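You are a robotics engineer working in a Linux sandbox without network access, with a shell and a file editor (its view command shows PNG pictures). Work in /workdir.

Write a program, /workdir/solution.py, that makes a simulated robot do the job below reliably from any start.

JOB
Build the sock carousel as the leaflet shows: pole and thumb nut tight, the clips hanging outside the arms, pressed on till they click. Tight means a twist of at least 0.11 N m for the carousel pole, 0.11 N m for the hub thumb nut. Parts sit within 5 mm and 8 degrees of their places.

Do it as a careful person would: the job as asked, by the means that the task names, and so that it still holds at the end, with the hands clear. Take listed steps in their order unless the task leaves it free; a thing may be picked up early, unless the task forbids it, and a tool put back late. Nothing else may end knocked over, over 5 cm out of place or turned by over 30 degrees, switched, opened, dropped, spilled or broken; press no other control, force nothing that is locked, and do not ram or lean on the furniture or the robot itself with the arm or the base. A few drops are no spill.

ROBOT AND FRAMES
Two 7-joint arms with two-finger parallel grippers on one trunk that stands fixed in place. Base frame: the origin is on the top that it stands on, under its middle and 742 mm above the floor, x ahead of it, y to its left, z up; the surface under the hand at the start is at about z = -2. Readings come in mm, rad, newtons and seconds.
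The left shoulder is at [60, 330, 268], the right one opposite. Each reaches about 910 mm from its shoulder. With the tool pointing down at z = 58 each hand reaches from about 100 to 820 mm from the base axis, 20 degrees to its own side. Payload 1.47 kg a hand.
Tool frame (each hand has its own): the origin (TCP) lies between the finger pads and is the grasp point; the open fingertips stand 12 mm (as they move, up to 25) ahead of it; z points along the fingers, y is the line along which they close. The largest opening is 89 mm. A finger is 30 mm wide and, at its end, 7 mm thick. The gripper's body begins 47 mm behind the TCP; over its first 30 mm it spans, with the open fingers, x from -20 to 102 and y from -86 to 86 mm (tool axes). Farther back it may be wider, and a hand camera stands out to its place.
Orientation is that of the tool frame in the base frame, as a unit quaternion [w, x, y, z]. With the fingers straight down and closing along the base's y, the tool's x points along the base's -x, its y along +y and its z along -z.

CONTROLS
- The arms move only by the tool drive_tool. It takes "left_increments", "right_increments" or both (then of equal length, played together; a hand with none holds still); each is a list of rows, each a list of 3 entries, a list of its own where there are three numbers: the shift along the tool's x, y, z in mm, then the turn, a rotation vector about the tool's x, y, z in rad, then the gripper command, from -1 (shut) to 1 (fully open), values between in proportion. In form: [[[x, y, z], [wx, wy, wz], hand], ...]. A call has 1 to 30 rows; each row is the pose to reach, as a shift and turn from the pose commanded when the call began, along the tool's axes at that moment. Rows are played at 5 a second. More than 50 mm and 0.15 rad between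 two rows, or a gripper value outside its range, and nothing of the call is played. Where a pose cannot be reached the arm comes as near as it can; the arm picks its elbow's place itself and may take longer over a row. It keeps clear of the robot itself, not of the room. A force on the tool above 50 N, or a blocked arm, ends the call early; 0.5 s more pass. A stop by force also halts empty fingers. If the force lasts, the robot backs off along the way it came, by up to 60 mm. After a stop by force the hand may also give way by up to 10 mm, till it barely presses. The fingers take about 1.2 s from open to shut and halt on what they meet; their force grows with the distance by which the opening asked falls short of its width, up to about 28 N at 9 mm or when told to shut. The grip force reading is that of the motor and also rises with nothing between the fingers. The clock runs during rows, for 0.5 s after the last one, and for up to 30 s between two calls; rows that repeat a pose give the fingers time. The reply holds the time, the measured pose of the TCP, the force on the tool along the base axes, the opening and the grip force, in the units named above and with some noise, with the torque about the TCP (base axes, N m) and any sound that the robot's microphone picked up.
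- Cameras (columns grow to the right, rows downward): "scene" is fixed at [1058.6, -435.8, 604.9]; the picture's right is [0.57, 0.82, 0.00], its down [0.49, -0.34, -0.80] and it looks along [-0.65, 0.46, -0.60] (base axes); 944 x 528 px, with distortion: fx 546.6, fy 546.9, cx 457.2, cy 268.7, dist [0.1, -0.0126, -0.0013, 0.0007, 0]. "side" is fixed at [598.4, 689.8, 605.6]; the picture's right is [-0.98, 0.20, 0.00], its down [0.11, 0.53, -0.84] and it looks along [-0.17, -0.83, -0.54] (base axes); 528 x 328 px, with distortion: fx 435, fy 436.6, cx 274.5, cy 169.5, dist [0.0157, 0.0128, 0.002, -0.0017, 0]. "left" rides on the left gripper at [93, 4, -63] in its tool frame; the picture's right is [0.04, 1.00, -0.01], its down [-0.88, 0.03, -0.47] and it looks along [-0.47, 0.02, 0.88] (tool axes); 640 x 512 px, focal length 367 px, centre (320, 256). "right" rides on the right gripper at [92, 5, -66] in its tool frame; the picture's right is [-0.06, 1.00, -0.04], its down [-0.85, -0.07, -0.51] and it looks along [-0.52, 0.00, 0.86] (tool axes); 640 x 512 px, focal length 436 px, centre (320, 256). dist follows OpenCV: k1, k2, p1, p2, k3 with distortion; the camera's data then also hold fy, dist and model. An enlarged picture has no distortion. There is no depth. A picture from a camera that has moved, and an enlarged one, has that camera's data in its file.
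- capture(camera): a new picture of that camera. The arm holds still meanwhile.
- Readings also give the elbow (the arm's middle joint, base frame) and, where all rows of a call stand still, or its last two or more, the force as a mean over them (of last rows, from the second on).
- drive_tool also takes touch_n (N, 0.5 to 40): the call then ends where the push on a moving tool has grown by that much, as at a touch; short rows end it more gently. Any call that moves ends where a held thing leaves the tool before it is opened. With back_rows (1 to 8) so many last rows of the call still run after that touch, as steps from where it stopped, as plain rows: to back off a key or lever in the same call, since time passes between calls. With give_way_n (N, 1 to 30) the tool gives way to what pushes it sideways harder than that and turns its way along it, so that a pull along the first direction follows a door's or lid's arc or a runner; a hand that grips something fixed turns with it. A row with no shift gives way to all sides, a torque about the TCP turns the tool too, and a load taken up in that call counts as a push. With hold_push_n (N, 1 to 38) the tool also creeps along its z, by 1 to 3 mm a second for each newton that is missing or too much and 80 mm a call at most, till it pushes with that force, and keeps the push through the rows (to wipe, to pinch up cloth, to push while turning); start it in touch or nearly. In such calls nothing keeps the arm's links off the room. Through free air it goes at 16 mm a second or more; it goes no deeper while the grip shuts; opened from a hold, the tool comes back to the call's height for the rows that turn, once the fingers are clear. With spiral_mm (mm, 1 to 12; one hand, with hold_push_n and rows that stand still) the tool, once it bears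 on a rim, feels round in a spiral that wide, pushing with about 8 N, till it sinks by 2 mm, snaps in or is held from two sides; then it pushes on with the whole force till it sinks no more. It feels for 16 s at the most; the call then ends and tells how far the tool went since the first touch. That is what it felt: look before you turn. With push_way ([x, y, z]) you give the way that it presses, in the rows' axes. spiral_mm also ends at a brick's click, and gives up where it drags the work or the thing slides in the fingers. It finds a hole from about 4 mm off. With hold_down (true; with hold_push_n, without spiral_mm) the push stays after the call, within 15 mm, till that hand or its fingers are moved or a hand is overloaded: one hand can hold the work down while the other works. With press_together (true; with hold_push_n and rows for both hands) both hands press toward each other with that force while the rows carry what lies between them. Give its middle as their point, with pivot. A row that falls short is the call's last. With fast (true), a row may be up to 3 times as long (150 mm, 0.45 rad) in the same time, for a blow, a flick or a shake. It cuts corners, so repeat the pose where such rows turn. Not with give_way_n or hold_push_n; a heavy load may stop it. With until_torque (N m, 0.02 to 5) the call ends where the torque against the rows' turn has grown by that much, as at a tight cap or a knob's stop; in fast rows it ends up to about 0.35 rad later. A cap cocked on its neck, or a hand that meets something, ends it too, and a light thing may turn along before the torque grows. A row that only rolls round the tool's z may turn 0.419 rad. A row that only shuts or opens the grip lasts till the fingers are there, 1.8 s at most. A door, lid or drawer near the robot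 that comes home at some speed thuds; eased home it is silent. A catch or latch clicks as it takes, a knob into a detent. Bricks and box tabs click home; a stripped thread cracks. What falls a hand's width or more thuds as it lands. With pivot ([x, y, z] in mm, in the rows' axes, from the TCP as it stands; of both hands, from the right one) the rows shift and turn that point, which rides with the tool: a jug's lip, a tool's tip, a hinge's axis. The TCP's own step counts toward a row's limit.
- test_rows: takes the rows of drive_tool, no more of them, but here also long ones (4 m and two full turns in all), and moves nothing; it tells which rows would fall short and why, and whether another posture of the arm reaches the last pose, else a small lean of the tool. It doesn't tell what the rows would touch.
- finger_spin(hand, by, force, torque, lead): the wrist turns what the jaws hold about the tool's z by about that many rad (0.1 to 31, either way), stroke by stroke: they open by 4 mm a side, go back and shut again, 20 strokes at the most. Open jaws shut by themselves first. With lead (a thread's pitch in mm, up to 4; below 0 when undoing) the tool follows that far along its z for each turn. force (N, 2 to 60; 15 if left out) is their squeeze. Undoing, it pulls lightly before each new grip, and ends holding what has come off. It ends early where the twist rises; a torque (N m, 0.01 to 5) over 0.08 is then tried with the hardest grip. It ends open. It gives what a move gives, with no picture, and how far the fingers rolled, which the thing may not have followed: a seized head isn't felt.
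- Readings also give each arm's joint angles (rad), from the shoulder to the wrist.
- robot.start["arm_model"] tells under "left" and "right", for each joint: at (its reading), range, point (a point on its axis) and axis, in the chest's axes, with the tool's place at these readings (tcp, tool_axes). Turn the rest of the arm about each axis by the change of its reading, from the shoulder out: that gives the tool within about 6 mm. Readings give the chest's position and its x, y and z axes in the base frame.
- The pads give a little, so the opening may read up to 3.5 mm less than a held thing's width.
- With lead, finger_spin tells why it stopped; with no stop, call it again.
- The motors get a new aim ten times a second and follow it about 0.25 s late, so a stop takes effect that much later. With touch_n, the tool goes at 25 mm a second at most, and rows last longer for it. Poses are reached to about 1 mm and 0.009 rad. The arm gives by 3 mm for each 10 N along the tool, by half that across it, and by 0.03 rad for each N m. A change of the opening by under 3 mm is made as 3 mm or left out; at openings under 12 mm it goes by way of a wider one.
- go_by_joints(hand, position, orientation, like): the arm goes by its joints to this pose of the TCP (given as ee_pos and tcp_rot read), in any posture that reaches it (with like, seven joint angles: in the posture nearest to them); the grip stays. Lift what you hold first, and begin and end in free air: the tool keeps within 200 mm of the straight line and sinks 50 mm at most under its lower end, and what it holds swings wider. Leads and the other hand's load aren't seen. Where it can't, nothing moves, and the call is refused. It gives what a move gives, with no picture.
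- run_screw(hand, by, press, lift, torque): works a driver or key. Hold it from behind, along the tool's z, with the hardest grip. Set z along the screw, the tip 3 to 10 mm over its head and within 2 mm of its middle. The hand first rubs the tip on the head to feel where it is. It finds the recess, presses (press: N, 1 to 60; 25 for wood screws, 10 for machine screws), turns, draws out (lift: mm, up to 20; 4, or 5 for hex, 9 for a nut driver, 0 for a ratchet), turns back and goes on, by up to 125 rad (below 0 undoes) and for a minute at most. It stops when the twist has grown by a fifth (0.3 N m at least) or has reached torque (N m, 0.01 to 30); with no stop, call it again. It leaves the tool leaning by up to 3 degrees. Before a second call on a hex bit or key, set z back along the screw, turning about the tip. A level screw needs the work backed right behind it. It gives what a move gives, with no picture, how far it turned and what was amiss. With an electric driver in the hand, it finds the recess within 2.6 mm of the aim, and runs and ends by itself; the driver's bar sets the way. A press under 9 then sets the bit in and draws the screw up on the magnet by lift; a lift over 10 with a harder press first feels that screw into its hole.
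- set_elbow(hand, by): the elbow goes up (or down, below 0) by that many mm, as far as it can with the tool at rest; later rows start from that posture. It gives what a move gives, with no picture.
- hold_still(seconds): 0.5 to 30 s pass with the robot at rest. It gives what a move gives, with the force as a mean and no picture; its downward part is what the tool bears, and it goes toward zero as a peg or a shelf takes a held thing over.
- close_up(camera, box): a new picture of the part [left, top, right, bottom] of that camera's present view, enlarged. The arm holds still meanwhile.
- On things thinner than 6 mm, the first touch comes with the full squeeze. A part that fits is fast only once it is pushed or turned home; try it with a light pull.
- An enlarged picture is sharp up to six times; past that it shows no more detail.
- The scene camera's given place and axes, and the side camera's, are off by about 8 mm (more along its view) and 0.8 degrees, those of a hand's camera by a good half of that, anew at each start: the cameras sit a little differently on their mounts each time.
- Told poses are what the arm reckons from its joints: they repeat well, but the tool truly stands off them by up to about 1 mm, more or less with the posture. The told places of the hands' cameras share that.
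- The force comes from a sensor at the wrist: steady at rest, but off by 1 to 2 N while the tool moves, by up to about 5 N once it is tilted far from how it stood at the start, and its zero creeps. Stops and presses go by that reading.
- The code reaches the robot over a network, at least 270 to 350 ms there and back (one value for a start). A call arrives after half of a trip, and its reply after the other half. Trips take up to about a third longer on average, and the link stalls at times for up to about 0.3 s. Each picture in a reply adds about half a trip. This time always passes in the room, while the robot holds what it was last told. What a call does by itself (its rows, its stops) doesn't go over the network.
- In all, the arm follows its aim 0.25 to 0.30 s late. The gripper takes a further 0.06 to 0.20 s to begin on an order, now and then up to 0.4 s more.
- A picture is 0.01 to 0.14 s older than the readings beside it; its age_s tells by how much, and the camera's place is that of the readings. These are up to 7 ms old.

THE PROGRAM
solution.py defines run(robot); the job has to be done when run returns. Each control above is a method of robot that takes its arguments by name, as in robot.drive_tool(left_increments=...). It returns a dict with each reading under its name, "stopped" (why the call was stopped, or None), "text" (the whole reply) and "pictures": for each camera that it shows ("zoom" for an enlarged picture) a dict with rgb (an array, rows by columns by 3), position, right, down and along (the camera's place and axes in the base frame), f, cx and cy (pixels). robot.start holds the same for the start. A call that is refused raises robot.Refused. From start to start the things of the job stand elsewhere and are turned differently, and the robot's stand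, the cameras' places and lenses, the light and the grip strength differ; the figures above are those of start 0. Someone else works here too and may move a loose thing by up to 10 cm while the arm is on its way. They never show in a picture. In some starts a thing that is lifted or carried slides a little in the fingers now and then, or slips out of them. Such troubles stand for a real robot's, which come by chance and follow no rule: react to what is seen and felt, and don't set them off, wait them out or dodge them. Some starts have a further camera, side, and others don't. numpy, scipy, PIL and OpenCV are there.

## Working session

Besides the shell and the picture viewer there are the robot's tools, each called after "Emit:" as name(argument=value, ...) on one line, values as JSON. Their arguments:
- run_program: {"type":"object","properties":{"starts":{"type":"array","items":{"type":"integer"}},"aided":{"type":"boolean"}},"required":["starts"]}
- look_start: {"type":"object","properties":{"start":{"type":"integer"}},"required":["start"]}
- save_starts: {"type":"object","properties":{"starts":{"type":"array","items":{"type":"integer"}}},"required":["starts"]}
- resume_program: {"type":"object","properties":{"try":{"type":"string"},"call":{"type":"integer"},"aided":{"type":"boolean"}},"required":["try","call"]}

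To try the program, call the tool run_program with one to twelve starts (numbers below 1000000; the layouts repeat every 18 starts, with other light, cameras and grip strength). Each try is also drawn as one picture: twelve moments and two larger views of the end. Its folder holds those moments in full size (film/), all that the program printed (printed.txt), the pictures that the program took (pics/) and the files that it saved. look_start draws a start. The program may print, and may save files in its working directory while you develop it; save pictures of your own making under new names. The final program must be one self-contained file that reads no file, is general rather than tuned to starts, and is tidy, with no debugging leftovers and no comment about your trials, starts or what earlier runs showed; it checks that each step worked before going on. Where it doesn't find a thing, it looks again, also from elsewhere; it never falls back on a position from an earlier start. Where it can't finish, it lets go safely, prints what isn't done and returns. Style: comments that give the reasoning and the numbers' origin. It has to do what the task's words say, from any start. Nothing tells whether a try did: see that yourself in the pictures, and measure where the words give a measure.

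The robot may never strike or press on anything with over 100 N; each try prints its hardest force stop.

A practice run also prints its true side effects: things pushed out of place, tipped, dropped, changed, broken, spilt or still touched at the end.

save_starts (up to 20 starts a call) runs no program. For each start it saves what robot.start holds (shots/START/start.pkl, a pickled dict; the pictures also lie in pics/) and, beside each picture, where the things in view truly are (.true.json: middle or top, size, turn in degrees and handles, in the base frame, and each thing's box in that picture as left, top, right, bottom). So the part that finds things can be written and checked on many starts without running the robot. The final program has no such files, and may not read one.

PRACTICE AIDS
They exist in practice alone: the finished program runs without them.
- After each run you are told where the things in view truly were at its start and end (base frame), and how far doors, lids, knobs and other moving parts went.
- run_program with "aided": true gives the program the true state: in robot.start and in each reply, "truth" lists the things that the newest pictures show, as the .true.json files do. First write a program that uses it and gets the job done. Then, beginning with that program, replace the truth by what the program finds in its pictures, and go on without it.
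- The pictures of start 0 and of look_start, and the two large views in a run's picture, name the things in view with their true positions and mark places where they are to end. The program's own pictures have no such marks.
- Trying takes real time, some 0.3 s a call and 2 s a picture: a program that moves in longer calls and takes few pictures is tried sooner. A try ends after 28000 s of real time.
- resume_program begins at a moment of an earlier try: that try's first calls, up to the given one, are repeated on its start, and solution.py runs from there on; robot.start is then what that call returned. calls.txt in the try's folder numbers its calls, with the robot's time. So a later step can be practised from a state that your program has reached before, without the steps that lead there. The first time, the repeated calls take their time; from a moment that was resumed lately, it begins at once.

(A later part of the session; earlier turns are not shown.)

```bash
cd /workdir && cat src/d_view.py src/e_fit.py src/e_spot.py
```

```text
# --------------------------------------------------------------------------
# Pictures.
# --------------------------------------------------------------------------

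class View:
    """A hand camera's picture. fix corrects the camera's told place, and white is how it renders grey."""

    def __init__(self, picture, fix=None, white=1.0, blockers=()):
        self.white, self.blockers = white, list(blockers)
        self.f, self.centre = picture["f"], np.array([picture["cx"], picture["cy"]])
        self.rgb = np.ascontiguousarray(picture["rgb"], np.uint8)
        self.size = np.array(self.rgb.shape[1::-1])
        self.told = frame(picture["position"], picture["along"], picture["right"])
        self.T = self.told if fix is None else self.told @ fix
        self.levels, self.unblocked = {}, None

    @property
    def eye(self):
        return self.T[:3, 3]

    def project(self, points):
        p = (np.asarray(points, float) - self.eye) @ self.T[:3, :3]
        return p[..., :2] / np.maximum(p[..., 2:], 1.0) * self.f + self.centre

    def px_per_mm(self, point):
        return self.f / max((point - self.eye) @ self.T[:3, 2], 20.0)

    def ray(self, pixels):
        p = (np.asarray(pixels, float) - self.centre) / self.f
        return unit(p @ self.T[:3, :2].T + self.T[:3, 2])

    def on_level(self, pixels, z):
        ray = self.ray(pixels)
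        return self.eye + ray * (z - self.eye[2]) / np.minimum(ray[..., 2:], -1e-3)

    def contains(self, pixels, border=0):
        return ((pixels >= border) & (pixels < self.size - 1 - border)).all(-1)

    def shows(self, points, others=(), border=0):
        """Which points lie in the picture with no gripper or other solid in front."""
        points = np.atleast_2d(points)
        return self.contains(self.project(points), border) & ~hidden(points, self.eye, [*self.blockers, *others], 0.8)

    def sample(self, pixels, level=0):
        """Colours at the pixels (n, m, 2), from the picture halved that many times."""
        if level not in self.levels:
            image = self.rgb
            for _ in range(level):
                image = cv2.pyrDown(image)
            self.levels[level] = cv2.GaussianBlur(image.astype(np.uint16) * 256, (0, 0), 0.8)
        where = (pixels / 2 ** level).astype(np.float32)
        colours = cv2.remap(self.levels[level], where, None, cv2.INTER_LINEAR, borderMode=cv2.BORDER_REPLICATE)
        return colours.astype(np.float32) / np.float32(256 * self.white)

    def clear_at(self, pixels):
        """1 for the pixels (n, m, 2) that lie in the picture beside the grippers, else 0."""
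        if self.unblocked is None:
            coarse = np.dstack(np.meshgrid(*(np.arange(0, n, 8) for n in self.size)))
            blocked = hidden(self.eye + 2000 * self.ray(coarse.reshape(-1, 2)), self.eye, self.blockers, 2.0)
            self.unblocked = np.float32(~blocked.reshape(coarse.shape[:2]))
        return np.float32(cv2.remap(self.unblocked, np.float32(pixels / 8), None, cv2.INTER_LINEAR) > 0.99)


def hidden(points, eye, solids, grow=0.0):
    out = np.zeros(len(points), bool)
    if len(points):
        low, high = np.minimum(points.min(0), eye), np.maximum(points.max(0), eye)
        for s in solids:
            if not s.hole and (s.low < high).all() and (s.high > low).all():
                out |= s.hides(points, eye, grow)
    return out


# --------------------------------------------------------------------------
# Matching the edges of a shape to the edges in pictures.
# --------------------------------------------------------------------------

FIXED = 1e-4    # the sigma of a parameter that a fit is to leave alone


class Shape:
    """Solids with sample points every pitch mm along their edges. colour tells, from 0 to 1,
    how well pixel colours suit the thing."""

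    def __init__(self, solids, pitch, colour=None):
        self.solids, self.colour = solids, colour
        self.bulk = [s for s in solids if not s.hole]
        rows = [row for k, s in enumerate(solids) for row in self.edge_samples(k, s, pitch)]
        self.core, self.along, self.face_a, self.face_b, self.radius, self.flank, self.owner = (
            np.array(column) for column in zip(*rows))
        self.rim = np.array([solids[k].hole for k in self.owner])
        low, high = np.min([s.low for s in self.bulk], 0), np.max([s.high for s in self.bulk], 0)
        self.middle, self.size = (low + high) / 2, norm(high - low)

    @staticmethod
    def edge_samples(owner, s, pitch):
        """Rows: the centre of the rounding, the edge's direction, the normals of its two faces,
        the rounding's radius, which flank of a cylinder it is (0 for a true edge), and its solid."""
        def spread(length, least, thinning=6):
            # Long straight edges are thinned out, or they would drown the ends, which alone fix the place along them.
            n = max(least, int(round(min(length / pitch, 7 + length / pitch / thinning))))
            return (np.arange(n) + 0.5) / n * 2 - 1

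        core, inward, rows = s.half - s.fillet, -1 if s.hole else 1, []
        if s.round:
            for angle, end in itertools.product(np.pi * spread(2 * np.pi * s.half[0], 16, 1), (-1, 1)):
                out = heading(angle)
                rows.append((out * core[0] + EZ * end * core[2], np.cross(EZ, out), EZ * end, out * inward, s.fillet, 0))
            for t, flank in itertools.product(spread(2 * core[2], 3), () if s.hole else (-1, 1)):
                rows.append((EZ * t * core[2], EZ, EX, EY, s.half[0], flank))
        else:
            E = np.eye(3)
            for i, j, k in ((0, 2, 1), (1, 2, 0)) if s.hole else ((0, 2, 1), (1, 2, 0), (2, 0, 1)):
                for t, a, b in itertools.product(spread(2 * core[i], 4), (-1, 1), (-1, 1)):
                    rows.append(((E[i] * t * 0.95 + E[j] * a + E[k] * b) * core, E[i], E[j] * a, E[k] * b * inward,
                                 s.fillet, 0))
        R = s.T[:3, :3]
        return [(apply(s.T, c), R @ t, R @ a, R @ b, r, flank, owner) for c, t, a, b, r, flank in rows]

    def contour(self, eye):
        """Where each sample shows as an edge from the eye, the way out of the solid there,
        whether it faces the eye, and whether it is a silhouette and not a crease."""
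        sight = unit(eye - self.core)
        a, b = (self.face_a * sight).sum(1) > 0, (self.face_b * sight).sum(1) > 0
        side, corner = unit(np.cross(self.along, sight)), (self.face_a + self.face_b) * np.sqrt(0.5)
        side *= np.where(self.flank != 0, self.flank, np.sign((side * corner).sum(1)))[:, None]
        silhouette = (a != b) | (self.flank != 0)
        facing = np.where(self.rim, (self.face_a * sight).sum(1) > 0.15, a | b | silhouette)
        return self.core + self.radius[:, None] * np.where(silhouette[:, None], side, corner), side, facing, silhouette

    def visible(self, view, T, others=()):
        """Indices of the samples that show in the view, and which of them border on the background."""
        eye = np.linalg.solve(T[:3, :3], view.eye - T[:3, 3])
        points, side, facing, silhouette = self.contour(eye)
        index = np.flatnonzero(facing)
        for k, s in enumerate(self.solids):
            if not s.hole:
                index = index[~s.hides(points[index], eye, -0.1 - 0.3 * s.fillet) | (self.owner[index] == k)]
        if len(index):
            index = index[view.shows(apply(T, points[index]), others, 3)]
        beside = points[index] + 0.8 * side[index]
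        behind = beside + unit(beside - eye) * self.size
        return index, silhouette[index] & ~self.rim[index] & ~hidden(behind, eye, self.bulk)


class Edges:
    """The picture's edges that lie within reach (mm) of a shape's edges, with the shape at T."""

    def __init__(self, view, shape, T, reach, visible):
        self.index, self.outer = visible
        points, side, _, _ = shape.contour(np.linalg.solve(T[:3, :3], view.eye - T[:3, 3]))
        self.points = points[self.index]
        self.pixels = view.project(apply(T, self.points))
        along = unit(view.project(apply(T, self.points + 0.1 * shape.along[self.index])) - self.pixels)
        outward = view.project(apply(T, self.points + 0.1 * side[self.index])) - self.pixels
        self.normal = along[:, ::-1] * (1, -1)
        self.normal *= np.where((self.normal * outward).sum(1) < 0, -1, 1)[:, None]
        self.scale = view.px_per_mm(apply(T, self.points.mean(0)))
        self.reach = max(reach * self.scale, 1.2)
        level = int(max(0, np.ceil(np.log2(self.reach / 7))))
        count = int(self.reach * 1.5 / 2 ** level) + 4
        across = np.arange(-count, count + 1) * 2.0 ** level
        line = self.pixels[:, None] + across[:, None] * self.normal[:, None]
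        left, mid, right = (view.sample(line + t * 2 ** level * along[:, None], level) for t in (-1.5, 0, 1.5))
        colour = (left + mid + right) / 3
        # Contrast is taken relative to the brightness, so that edges in shadow count too.
        light = colour[:, 1:-1].mean(-1) + 60
        step = norm(colour[:, 2:] - colour[:, :-2]) / light
        slant = norm(right - left)[:, 1:-1] / (1.5 * light)
        before, peak, after = step[:, :-2], step[:, 1:-1], step[:, 2:]
        worth = np.sqrt(np.maximum(peak - 1.2 * slant[:, 1:-1] - 0.012, 0)) * ((peak >= before) & (peak > after))
        sharp = worth.copy()
        if shape.colour is not None:
            suits = shape.colour(colour[self.outer])
            worth[self.outer] *= (0.15 + suits[:, :-4]) * (1.4 - suits[:, 4:])
        at = across[2:-2] + 2 ** level * 0.5 * (before - after) / np.minimum(before - 2 * peak + after, -1e-6)
        worth *= np.exp(-np.minimum((at / self.reach) ** 2, 20))
        best = np.arange(len(worth)), worth.argmax(1)
        self.found = worth[best] > 1e-3
        self.offset = np.where(self.found, at[best], 0)
        self.strength = np.minimum(sharp[best] / 0.25, 1) * self.found

    def weights(self):
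        return self.strength * np.where(self.outer, 1.0, 0.5) / (1 + (self.offset / (0.45 * self.reach)) ** 2) ** 2


def align(terms, sigma, reaches, others=(), slack=None):
    """Finds the parameters x, about zero within sigma, that lay the shapes' edges on the pictures'.
    A term is (view, shape, place), where place(x) is the shape's pose as that view sees it.
    Each of the reaches (mm) is one round, from coarse to fine. slack maps views to how far (mm)
    their cameras may stand off their told places; those cameras are moved to where they fit."""
    slack = slack or {}
    n, loose = len(sigma), list(slack)
    sigma = np.concatenate([sigma, np.repeat([slack[view] for view in loose], 3)])
    x, steps, visible = np.zeros(len(sigma)), np.diag(sigma[:n] * 1e-3), {}
    for count, reach in enumerate(reaches):
        H, g = np.diag(sigma ** -2.0), -x / sigma ** 2
        for k, (view, shape, place) in enumerate(terms):
            T = place(x[:n])
            if count % 3 == 0:
                visible[k] = shape.visible(view, T, others[k] if isinstance(others, dict) else others)
            if len(visible[k][0]) < 4:
                continue
            edges = Edges(view, shape, T, reach, visible[k])
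            moved, used = [place(x[:n] + step) for step in steps], list(range(n))
            if view in slack:
                moved += [shift(*-axis * slack[view] * 1e-3) @ T for axis in np.eye(3)]
                used += [n + 3 * loose.index(view) + i for i in range(3)]
            moved = np.array(moved)
            pixels = view.project(edges.points @ moved[:, :3, :3].transpose(0, 2, 1) + moved[:, None, :3, 3])
            J = ((pixels - edges.pixels) * edges.normal).sum(-1) / (sigma[used, None] * 1e-3)
            weighted = J * edges.weights() / edges.reach ** 2
            H[np.ix_(used, used)] += weighted @ J.T
            g[used] += weighted @ edges.offset
        change = np.linalg.solve(H, g)
        x += change
        for view, move in zip(loose, change[n:].reshape(-1, 3)):
            view.T = shift(*move) @ view.T
    return x[:n]


def about(T, pivot):
    """The function that moves the pose T by six parameters, turning it round its point pivot."""
    there, back = T @ shift(*pivot), shift(*-np.asarray(pivot, float))
    return lambda x: nudged(there, x) @ back


def narrowing(first, last):
    rounds = max(2, int(np.ceil(np.log(first / last) / np.log(1.45))) + 1)
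    return [first, *np.geomspace(first, last, rounds)]


def fit(views, shape, T, first=3.0, last=0.4, sigma=(10, 10, 10, 0.3, 0.3, 0.3), others=()):
    """The pose near T, up to about first mm off, at which the shape fits the views."""
    place = about(T, shape.middle)
    return place(align([(view, shape, place) for view in views], sigma, narrowing(first, last), others))


def edge_counts(views, shape, T, within, others):
    """How many of the shape's visible edge samples the pictures bear out, and of how many."""
    met, total = 0.0, 8.0
    for view in views:
        visible = shape.visible(view, T, others)
        if len(visible[0]) >= 4:
            edges = Edges(view, shape, T, within, visible)
            weight = np.where(edges.outer | shape.rim[edges.index], 1.0, 0.4)
            met += (weight * edges.strength * (np.abs(edges.offset) < edges.reach)).sum()
            total += weight.sum()
    return met, total


def support(views, shape, T, within=0.5, others=()):
    return np.divide(*edge_counts(views, shape, T, within, others))


def overlap(shape, T, solids):
    """How deep the shape at T would reach into the solids."""
    points = apply(T, shape.core)
    return -min([s.distance(points).min() for s in solids] + [0])


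def best_fit(views, shape, guesses, first, last, others=(), sigma=(10, 10, 10, 0.3, 0.3, 0.3), mated=False):
    """Fits the shape from each of the guesses: the support and the pose of the fit that explains
    most. The share alone would favour a pose that shows few edges, like a hub upside down.
    Unless it is mated with them, a pose that reaches into the others counts half."""
    fits = [fit(views, shape, T, first, last, sigma, others) for T in guesses]
    met, total = np.array([edge_counts(views, shape, T, last, others) for T in fits]).T
    met *= [0.5 if not mated and overlap(shape, T, others) > 3 else 1 for T in fits]
    best = np.argmax(met / total * met ** 0.5)
    return met[best] / total[best], fits[best]


# --------------------------------------------------------------------------
# Spotting things anywhere on the table. The pictures are laid over each other
# on level planes; an outline comes out sharp only on the plane where it lies.
# --------------------------------------------------------------------------

def level_map(views, colour, origin, cells, step, least):
    """Three maps of a plane that at least so many views show: two hold the direction of the
    edges there, as a vector at twice their angle, and the third how well the colour suits."""
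    x, y = np.meshgrid(*(np.arange(n, dtype=np.float32) * step for n in cells))
    slope, suits, count = np.zeros(x.shape + (3,), np.complex64), np.zeros_like(x), np.zeros_like(x)
    for view in views:
        pixels = view.project(origin + np.dstack([x, y, 0 * x]))
        seen = cv2.erode(view.clear_at(pixels), None)
        if seen.any():
            rows, columns = np.nonzero(seen)
            area = np.s_[rows.min():rows.max() + 1, columns.min():columns.max() + 1]
            coarse = np.log2(step * view.f / (view.eye[2] - origin[2]))
            rgb = view.sample(pixels[area], int(max(0, coarse - 0.3)))
            change = cv2.Sobel(rgb, -1, 1, 0) + 1j * cv2.Sobel(rgb, -1, 0, 1)
            slope[area] += change * (seen[area] / (4 * rgb[..., 1] + 240))[..., None]
            suits[area] += colour(rgb) * seen[area]
            count += seen
    share = (count >= least) / np.maximum(count, 1)
    doubled = (slope ** 2).sum(-1) * share ** 2
    # A step of a tenth in brightness counts about half as much as the strongest.
    doubled /= np.abs(doubled) + 0.012
    return np.dstack([doubled.real, doubled.imag, suits * share]).astype(np.float32)


def stencil(outline, angle, step):
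    """What level_map shows of a solid's outline turned by the angle, weighted to score 1 at a perfect match."""
    reach = int(norm(outline.half[:2]) / step) + 5
    x, y = np.meshgrid(*[np.arange(-reach, reach + 1) * step] * 2)
    cells_out = outline.placed(turn(EZ, angle)).distance(np.dstack([x, y, 0 * x])) / step
    down, across = np.gradient(cells_out)
    line, inside, around = np.exp(-(cells_out / 0.8) ** 2), cells_out < -0.5, (cells_out > 1) & (cells_out < 4)
    doubled = line * (across + 1j * down) ** 2 / line.sum()
    return np.float32(np.dstack([doubled.real, doubled.imag, inside / inside.sum() - 0.5 * around / around.sum()]) / 2)


def spots(views, colour, size, levels, around, radius, most, step=2.0, least=2):
    """The likeliest places within the radius for a level rectangle of that size (length, width),
    or a disc (diameter,), the best first: (score, pose of its middle)."""
    outline = box(*size, 1000) if len(size) == 2 else rod(*size, (-500, 500))
    angles = np.arange(0, np.pi, 5 * step / size[0]) if len(size) == 2 else [0.0]
    stencils = [stencil(outline, angle, step) for angle in angles]
    corner, cells = np.asarray(around[:2]) - radius, (2 * np.broadcast_to(radius, 2) / step).astype(int)
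    best, which = np.zeros(cells[::-1], np.float32), np.zeros(cells[::-1], int)
    for i, z in enumerate(levels):
        rim = len(stencils[0]) // 2
        maps = np.pad(level_map(views, colour, np.append(corner, z), cells, step, least), [(rim, rim)] * 2 + [(0, 0)])
        for j, pattern in enumerate(stencils):
            score = cv2.matchTemplate(maps, pattern, cv2.TM_CCORR)
            which[score > best] = i * len(angles) + j
            np.maximum(best, score, out=best)
    peaks = np.argwhere((best == ndimage.maximum_filter(best, int(min(size) / step) | 1)) & (best > 0.1))
    found = []
    for row, column in sorted(peaks, key=lambda cell: -best[tuple(cell)]):
        i, j = divmod(which[row, column], len(angles))
        T = shift(*corner + (column * step, row * step), levels[i]) @ turn(EZ, angles[j])
        if all(outline.placed(other).distance(T[:3, 3]) > 0 for _, other in found):
            found.append((best[row, column], T))
        if len(found) == most:
            break
    return found
```

```bash
cd /workdir && cat src/f_parts.py src/g_scene.py src/i_grasp.py
```

```text
# --------------------------------------------------------------------------
# The parts. Sizes are measured from close pictures of a full-size kit; each
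# kit has one scale for all of them, which is measured anew at the start.
# --------------------------------------------------------------------------

def ramp(x, low, high):
    return np.clip((x - low) / (high - low), 0, 1)


# How well colours suit a material, from 0 to 1. Red over blue is about 1.4 for the
# board and 2.7 or more for the orange plastic; the added counts damp the grain.

def wooden(rgb):
    warmth = (rgb[..., 0] + 6) / (rgb[..., 2] + 6)
    return ramp(warmth, 1.18, 1.32) * ramp(warmth, 3.0, 2.4)


def orange(rgb):
    return ramp((rgb[..., 0] + 6) / (rgb[..., 2] + 6), 1.9, 2.6)


def teal(rgb):
    return ramp((rgb[..., 1] + 6) / (rgb[..., 0] + 6), 1.15, 1.4)


def grey(rgb):
    r, g, b = np.moveaxis(rgb + 12, -1, 0)
    return ramp(np.minimum(np.minimum(r, g), b) / np.maximum(np.maximum(r, g), b), 0.68, 0.84)


def pale(rgb):
    return grey(rgb) * ramp(rgb[..., 2], 20, 220)


def dark(rgb):
    return grey(rgb) * ramp(rgb[..., 1], 160, 60)


Grasp = namedtuple("Grasp", "T width cost")

# A way to lie: the size of the face that shows from above, how high over the
# table that face may be, and the poses that the part may have, seen from it.
Lie = namedtuple("Lie", "size heights poses")


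def lie(size, heights, middle, depth, ups, along=EX, turns=(0, 180), slopes=(0,)):
    """The part's point middle is depth under the face, one of its axes ups is up, and along is the face's length."""
    return Lie(size, heights, [shift(z=-depth) @ turn(EZ, angle * DEG) @ turn(EY, slope * DEG) @ inv(frame(middle, up, along))
                               for up in ups for angle in turns for slope in slopes])


class Kind:
    """A kind of part, in its own frame: z is up when it is fitted, and the origin is where it seats.
    round_ says that its turn about z does not matter. Each of the pinches is a box between two
    faces that the pads may close on, along the box's y. proof is the least share of its edges
    that pictures must bear out."""

    def __init__(self, name, count, scale, solids, colour, pinches, lies, round_=False, pitch=2.0, proof=0.5):
        self.name, self.count, self.round, self.proof = name, count, round_, proof
        self.shape = Shape([s.scaled(scale) for s in solids], pitch, colour)
        self.solids = self.shape.bulk
        self.balls = np.vstack([Solid(s.T, np.maximum(s.half, 4), s.round).balls(10) for s in self.solids])
        self.lies = [Lie(np.multiply(size, scale), np.multiply(heights, scale),
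                         [pose(T[:3, :3], T[:3, 3] * scale) for T in poses]) for size, heights, poses in lies]
        rows = sorted((row for pinch, cost in pinches for row in self.grasps_on(pinch.scaled(scale), cost)),
                      key=lambda row: row[2])
        self.grasps = [Grasp(*row) for row in rows]

    def twins(self, T):
        """The poses that are as good as T."""
        return [T @ turn(EZ, angle) for angle in np.arange(0, 360 if self.round else 1, 22.5) * DEG]

    def grasps_on(self, pinch, cost):
        """Rows of (tool pose, width, cost). Good grasps have much of the pads on the part,
        come from above, and lie near the line along which the part is pushed home."""
        width, half = 2 * pinch.half[1], pinch.half
        tip = tip_reach(width)
        face = np.array(list(itertools.product(np.linspace(-1, 1, 21), [0], np.linspace(-1, 1, 21)))) * half
        gripper = np.vstack([s.balls(12) for s in finger_solids(width + 2) + palm_solids(shift(z=-500))])
        sites = [np.linspace(-1, 1, int(h / 9) + 1) * (h - 12) if h > 20 else [0] for h in half[::2]]
        rows = []
        # At the end of the arm's reach only a lean of about 22 degrees will do.
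        angles = np.array([*range(0, 181, 15), 22] if self.round else [*range(0, 360, 15), 22, -22]) * DEG
        for x, z, angle, depth, aside in itertools.product(
                *sites, angles, (-2, -0.5, 1, 2.5, 4, 6, 10, 16), [0] if half[::2].max() > 20 else (0, -9, 9, -12, 12)):
            tool = shift(x, 0, z) @ turn(EY, angle + np.pi) @ shift(aside, 0, depth - tip)
            p = apply(inv(tool), face)
            touching = face[(np.abs(p[:, 0]) < 14) & (p[:, 2] < tip - 1) & (p[:, 2] > tip - 34)]
            bite = min(np.ptp(touching[:, ::2], axis=0) / np.minimum(2 * half[::2], 14)) if len(touching) else 0
            # A round part must be held past its middle, or it would be squeezed out.
            if bite > 0.29 and (not self.round or np.ptp(touching[:, 0]) > 1.7 * half[0]):
                tool, touching = pinch.T @ tool, apply(pinch.T, touching)
                lever, spread = norm(touching.mean(0)[:2]), norm(touching - touching.mean(0)).mean()
                area = len(touching) / len(face) * 4 * half[0] * half[2]
                slant = np.arccos(np.clip(-tool[2, 2], -1, 1))
                rows += [(tool @ turn(EZ, flip), width, cost + lever / 60 + 1 / spread + 2 / np.sqrt(area) + 0.4 * slant
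                          + 0.2 / min(bite, 1) + 0.02 * abs(aside) + 0.005 * depth) for flip in (0, np.pi)]
        free = room(carried(gripper, [row[0] for row in rows]), self.solids, 2) > 0
        return [row for row, ok in zip(rows, free) if ok]


def hub_solids():
    sockets = [box((13.85, 22.15), 8.3, (5, 20), hole=True).placed(turn(EZ, k * np.pi / 3)) for k in range(6)]
    return [rod(56, (0, 20)), rod(8.4, (0, 20), hole=True), *sockets]


def base_solids():
    return [rod(136, (0, 10.75), 2.3), rod(28, (15.7, 15.8)), rod(24, (24.8, 25.8)), rod(8, (25, 38.9)),
            rod(6, (39.4, 39.9))]


def make_kinds(scale):
    return {kind.name: kind for kind in (
        Kind("base", 1, scale, base_solids(), grey, [], [lie([136], [11, 21], 5 * EZ, 5, [EZ], turns=[0])],
             round_=True, pitch=3.0, proof=0.4),
        Kind("hub", 1, scale, hub_solids(), orange, [(box(4, 56, (0, 20)), 0)],
             [lie([56], [20, 30], 10 * EZ, 10, [EZ, -EZ], turns=(0, 20, 40)),
              lie([56, 20], [33, 43], 10 * EZ, 5, [EY])], round_=True),
        Kind("cover", 1, scale, [rod(56, (0, 3.45), 0.8), rod(22, (2.5, 11.2), 0.5), rod(8.4, (0, 11.2), hole=True)],
             orange, [(box(4, 22, (3.5, 11.2)), 0), (box(4, 56, (0, 3.45)), 0)],
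             [lie([56], [4, 13, 21], 2 * EZ, 1, [EZ, -EZ], turns=[0])], round_=True),
        Kind("nut", 1, scale, [rod(30, (4.3, 15), 0.8), rod(20, (0, 5.3), 0.3), rod(9, (0, 15), hole=True)],
             dark, [(box(4, 30, (4.3, 15)), 0), (box(4, 20, (0, 4.3)), 0.5)],
             [lie([30], [11, 17, 23], 10 * EZ, 3, [EZ, -EZ], turns=(0, 90), slopes=(-22, 0, 22)),
              lie([30, 12], [20, 30], 9 * EZ, 5, [EY])], round_=True),
        Kind("pole", 1, scale, [rod(18, (0, 169.7), 0.5), rod(7.8, (168, 222.7), 0.9)], grey, [(box(10, 18, (50, 140)), 0)],
             [lie([168, 18], [9, 19, 28], 84 * EZ, 0, [EX], EZ, slopes=(-5, 0, 5))], round_=True, proof=0.4),
        Kind("arm", 6, scale, [box((-4, 95), 12, (0, 10), 1.1), box(8, 8, (-15, 1), 0.3),
                               box((85.5, 90.5), 5, (9, 17), 0.3)], pale,
             [(box((4, 94), 12, (0, 10)), 0), (box((10, 82), 10, 12).placed(shift(z=5) @ turn(EX, np.pi / 2)), 0),
              (box(8, 8, (-15, 0)).placed(turn(EZ, np.pi / 2)), 2), (box(8, 8, (-15, 0)), 2)],
             [lie([99, 12], [11, 20, 29, 38, 47], (45.5, 0, 5), 4, [EZ, EY, -EY, -EZ], slopes=(-12, 0, 12))]),
        Kind("clip", 6, scale, [box((-7, 23), 14, (8.3, 13), 0.8), box(14, 14, (0, 9.3), 0.5),
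                                box((9.4, 13.1), 12.2, (-15, 9.3), 0.4), box((18.4, 22.2), 12.2, (-15, 9.3), 0.4),
                                box((9.4, 22.2), 12.2, (-32, -14), 0.4), box((11, 21), 11, (-44, -31), 1.5)], teal,
             [(box(14, 30, (0, 13)).placed(shift(8) @ turn(EZ, np.pi / 2)), 0), (box((-7, 15), 14, (0, 13)), 0.2),
              (box(12.2, 12.8, (-32, -10)).placed(shift(15.8) @ turn(EZ, np.pi / 2)), 1.5),
              (box((9.4, 22.2), 12.2, (-32, -10)), 1.5)],
             [lie([30, 14], [57, 65, 73], (8, 0, 13), 0, [EZ]),
              lie([55, 14], [12, 22], (15.8, 0, -15), 6, [EY, -EY, -EX], EZ)], proof=0.4))}


class Part:
    """One part. It is loose, then held, set on its seat, made fast, and fitted once pictures
    show it in its place. From "set" on, seat is that place as seen from the part parent."""

    def __init__(self, kind, T, state="loose"):
        self.kind, self.T, self.state = kind, T, state
        self.parent, self.seat, self.taken_from, self.tries = None, None, T, 0

    @property
    def middle(self):
        return apply(self.T, self.kind.shape.middle)

    def solids(self):
        return placed(self.kind.solids, self.T)


# --------------------------------------------------------------------------
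# What stands where.
# --------------------------------------------------------------------------

def board_solids():
    """The work board and what is built on it, with x toward the clips and z = 0 on its top:
    the board, the arms' two rails (one with room for pegs), the clips' rail, and the pole's two rests."""
    rest = [box(8, 40, (0, 8)), box(8, (9.5, 15.5), (0, 18.5)), box(8, (-15.5, -9.5), (0, 18.5))]
    rails = [box(x, (-95, 135), (0, 18)) for x in ((-312, -305), (-297, -290), (-223.5, -213.5))]
    return [box(720, (-110, 150), (-10, 0)), *rails, box((107, 344), (-49, -33), (0, 46)),
            *placed(rest, shift(149, 110)), *placed(rest, shift(257, 110))]


def leaflet_solid():
    """The leaflet's plate, from the middle of its lower edge, leaning toward +y."""
    return box(423, (0, 303), (-1.5, 0)).placed(turn(EX, 60 * DEG))


class Scene:
    """All that is known of the table. Until it has been seen, all under the leaflet's height is shunned."""

    def __init__(self):
        self.scale, self.kinds, self.parts = 0.97, make_kinds(0.97), []
        self.table, self.board, self.leaflet, self.last_seen = 10.0, None, None, None
        self.furniture = [box((170, 2000), 4000, (0, 280))]

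    def solids(self, without=()):
        """The table, the robot's post, the furniture, and the parts that no hand holds."""
        return [box(4000, 4000, (self.table - 200, self.table)), rod(120, (-50, 1200)), *self.furniture,
                *(s for part in self.parts if part.state != "held" and part not in without for s in part.solids())]

    def built(self):
        return [part for part in self.parts if part.state not in ("loose", "held")]

    def having(self, name, *states):
        return [part for part in self.parts if part.kind.name == name and (not states or part.state in states)]

    def lacks(self, name):
        return self.kinds[name].count - len(self.having(name))


# --------------------------------------------------------------------------
# Choosing grasps.
# --------------------------------------------------------------------------

PLAY = 9.0      # the jaws stand this much wider than a part when they come and go
BACK = 40.0     # and they come and go straight along the fingers for this far
LIFT = 60.0     # a part is first raised by this much, which clears the rails and the spindle

Station = namedtuple("Station", "cost hand grasp opening tool q target")


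def raised(hand, tools, lift):
    """The tool poses raised by lift; at the end of the arm's reach, also drawn in so as to need no more of it."""
    wrists, tools = hand.chain.to_wrist(tools), np.array(tools)
    excess = np.maximum(norm(wrists + lift * EZ) - np.maximum(norm(wrists), 700), 0)
    tools[..., :3, 3] += lift * EZ - excess[..., None] * unit(wrists)
    return tools


def stations(hand, grasps, poses, solids, lift, play=PLAY):
    """The ways for the hand to hold a part at one of the poses with one of the grasps, the best first.
    The open fingers must come and go freely, and the hand must be able to rise by lift."""
    if not len(grasps) or not len(poses):
        return []
    tools = (np.array(poses)[None] @ np.array([g.T for g in grasps])[:, None]).reshape(-1, 4, 4)
    widths = np.repeat([g.width for g in grasps], len(poses))
    # The wrist reaches 725 mm from the shoulder at the most.
    index = np.flatnonzero(norm(hand.chain.to_wrist(tools)) < 725)
    free = np.full(len(tools), 6.0)
    # The first test takes only every ninth ball, to weed out most of the grasps cheaply.
    for wider, back, up, stride in ((play, 0, 0, 9), (play, 0, 0, 1), (0, 0, 0, 1), (play, BACK / 3, 0, 1),
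                                    (play, BACK, 0, 1), (0, 0, lift / 5, 1), (0, 0, lift / 2, 1), (0, 0, lift, 1)):
        for width in np.unique(widths[index]):
            some = index[widths[index] == width]
            balls = carried(hand.balls(width + wider, True)[::stride], shift(z=up) @ tools[some] @ shift(z=-back))
            free[some] = np.minimum(free[some], room(balls, solids, 6))
        index = index[free[index] > 1.0]
    ways = [(k, q) for k, some in zip(index, hand.chain.postures(tools[index]) if len(index) else ()) for q in some]
    if not ways:
        return []
    index, Q = (np.array(column) for column in zip(*ways))
    parked = hand.other.whole_body(hand.other.rest_posture())
    good = hand.clearance(Q, solids, hand.balls(40), parked, arm_only=True) > 12
    for away in (tools[index] @ shift(z=-BACK), raised(hand, tools[index], lift)):
        beside, reached = hand.chain.solve(away, Q)
        good &= reached & (np.abs(beside - Q).max(1) < 0.7)
        good &= hand.clearance(beside, solids, hand.balls(40), parked, arm_only=True) > 12
    found = []
    for k, q in zip(index[good], Q[good]):
        grasp = grasps[k // len(poses)]
        found.append(Station(grasp.cost + 1.2 / free[k] + hand.chain.strain(q), hand, grasp, grasp.width + play,
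                             tools[k], q, k % len(poses)))
    return sorted(found, key=lambda station: station.cost)


def best_of_each(found):
    """Of the stations, only the best one for each grasp."""
    return sorted({id(s.grasp): s for s in found[::-1]}.values(), key=lambda station: station.cost)


def batches(kind):
    size = 12 if kind.round else 60
    return [kind.grasps[first:first + size] for first in range(0, len(kind.grasps), size)]


def direct(hand, part, goals, lift, play):
    """The best station at which one hand can take the part so as to set it at one of the goals; or None."""
    solids, found = hand.scene.solids([part]), []
    for batch in batches(part.kind):
        # Even the easiest two stations add about 0.5 to twice the grasp's own cost.
        if found and (2 * batch[0].cost + 0.5 > min(found)[0] or len(found) > 60):
            break
        picks = {id(s.grasp): s for s in stations(hand, batch, part.kind.twins(part.T), solids, LIFT, play)[::-1]}
        for put in best_of_each(stations(hand, [s.grasp for s in picks.values()], goals, solids, lift)):
            found.append((picks[id(put.grasp)].cost + put.cost, len(found), picks[id(put.grasp)]))
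    return min(found)[2] if found else None


def beside_grasp(giver, kind, held, grasps):
    """Those of the grasps with which the other hand can come to a part while the giver holds it and then leaves."""
    grasps = [Grasp(T @ g.T, g.width, g.cost) for g in grasps for T in kind.twins(np.eye(4))[::2]]
    for comes, leaves in ((0, 0), (BACK / 2, 0), (BACK, 0), (0, BACK / 2), (0, BACK)):
        solids = [s for wider in (0, PLAY) for s in giver.solids(held.T @ shift(z=-leaves), held.width + wider)]
        kept = []
        for width in {g.width for g in grasps}:
            some = [g for g in grasps if g.width == width]
            balls = np.vstack([giver.other.balls(width + wider, True) for wider in (0, PLAY)])
            # Each of the two arms may stand a millimetre off its told place.
            free = room(carried(balls, [g.T @ shift(z=-comes) for g in some]), solids, 8)
            kept += [Grasp(g.T, g.width, g.cost + 1 / gap) for g, gap in zip(some, free) if gap > 2.5]
        grasps = kept
    return sorted(grasps, key=lambda g: g.cost)


def meeting(giver, held, grasp):
    """The two stations at which the other hand can take over with the grasp, over the middle of the table; or None."""
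    taker, solids = giver.other, giver.scene.solids()
    # Each gripper is to point from its own side toward the other.
    axes = frame(np.zeros(3), held.T[:3, 2] - grasp.T[:3, 2] + 0.002 * (grasp.T - held.T)[:3, 3], held.T[:3, 0])
    poses = [frame((x, 0, z), taker.chain.shoulder - giver.chain.shoulder, EX) @ turn(EZ, angle * DEG) @ inv(axes)
             for x in (300, 400, 500) for z in (160, 260, 420) for angle in range(0, 360, 30)
             if min(s.distance(np.array([x, 0, z])) for s in solids) > 110]
    gives, takes = stations(giver, [held], poses, solids, 0), stations(taker, [grasp], poses, solids, 0)
    pairs = [(give, take) for give in gives for take in takes if give.target == take.target]
    for give, take in sorted(pairs, key=lambda pair: pair[0].cost + pair[1].cost + pair[0].tool[2, 3] / 400):
        if all(a.hand.clearance(a.q, solids, a.hand.balls(a.opening), b.hand.chain.balls(b.q))[0] > 16
               for a, b in ((give, take), (take, give))):
            return give, take
    return None


def passing(giver, kind, held, finals, builder):
    """The meeting that comes next on the way to the builder's holding the part by one of the finals; or None.
    If the builder has it now, the other hand must take it so that it can give it back."""
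    if giver is not builder:
        grasps = beside_grasp(giver, kind, held, finals)[:4]
    else:
        grasps = beside_grasp(giver, kind, held, kind.grasps[::1 + len(kind.grasps) // 300])
        grasps = [(g.cost + back[0].cost, k, g) for k, g in enumerate(grasps[::1 + len(grasps) // 40])
                  for back in [beside_grasp(giver.other, kind, g, finals)] if back]
        grasps = [g for _, _, g in sorted(grasps)[:6]]
    for grasp in grasps:
        pair = meeting(giver, held, grasp)
        if pair and (giver is not builder or passing(giver.other, kind, grasp, finals, builder)):
            return pair
    return None
```

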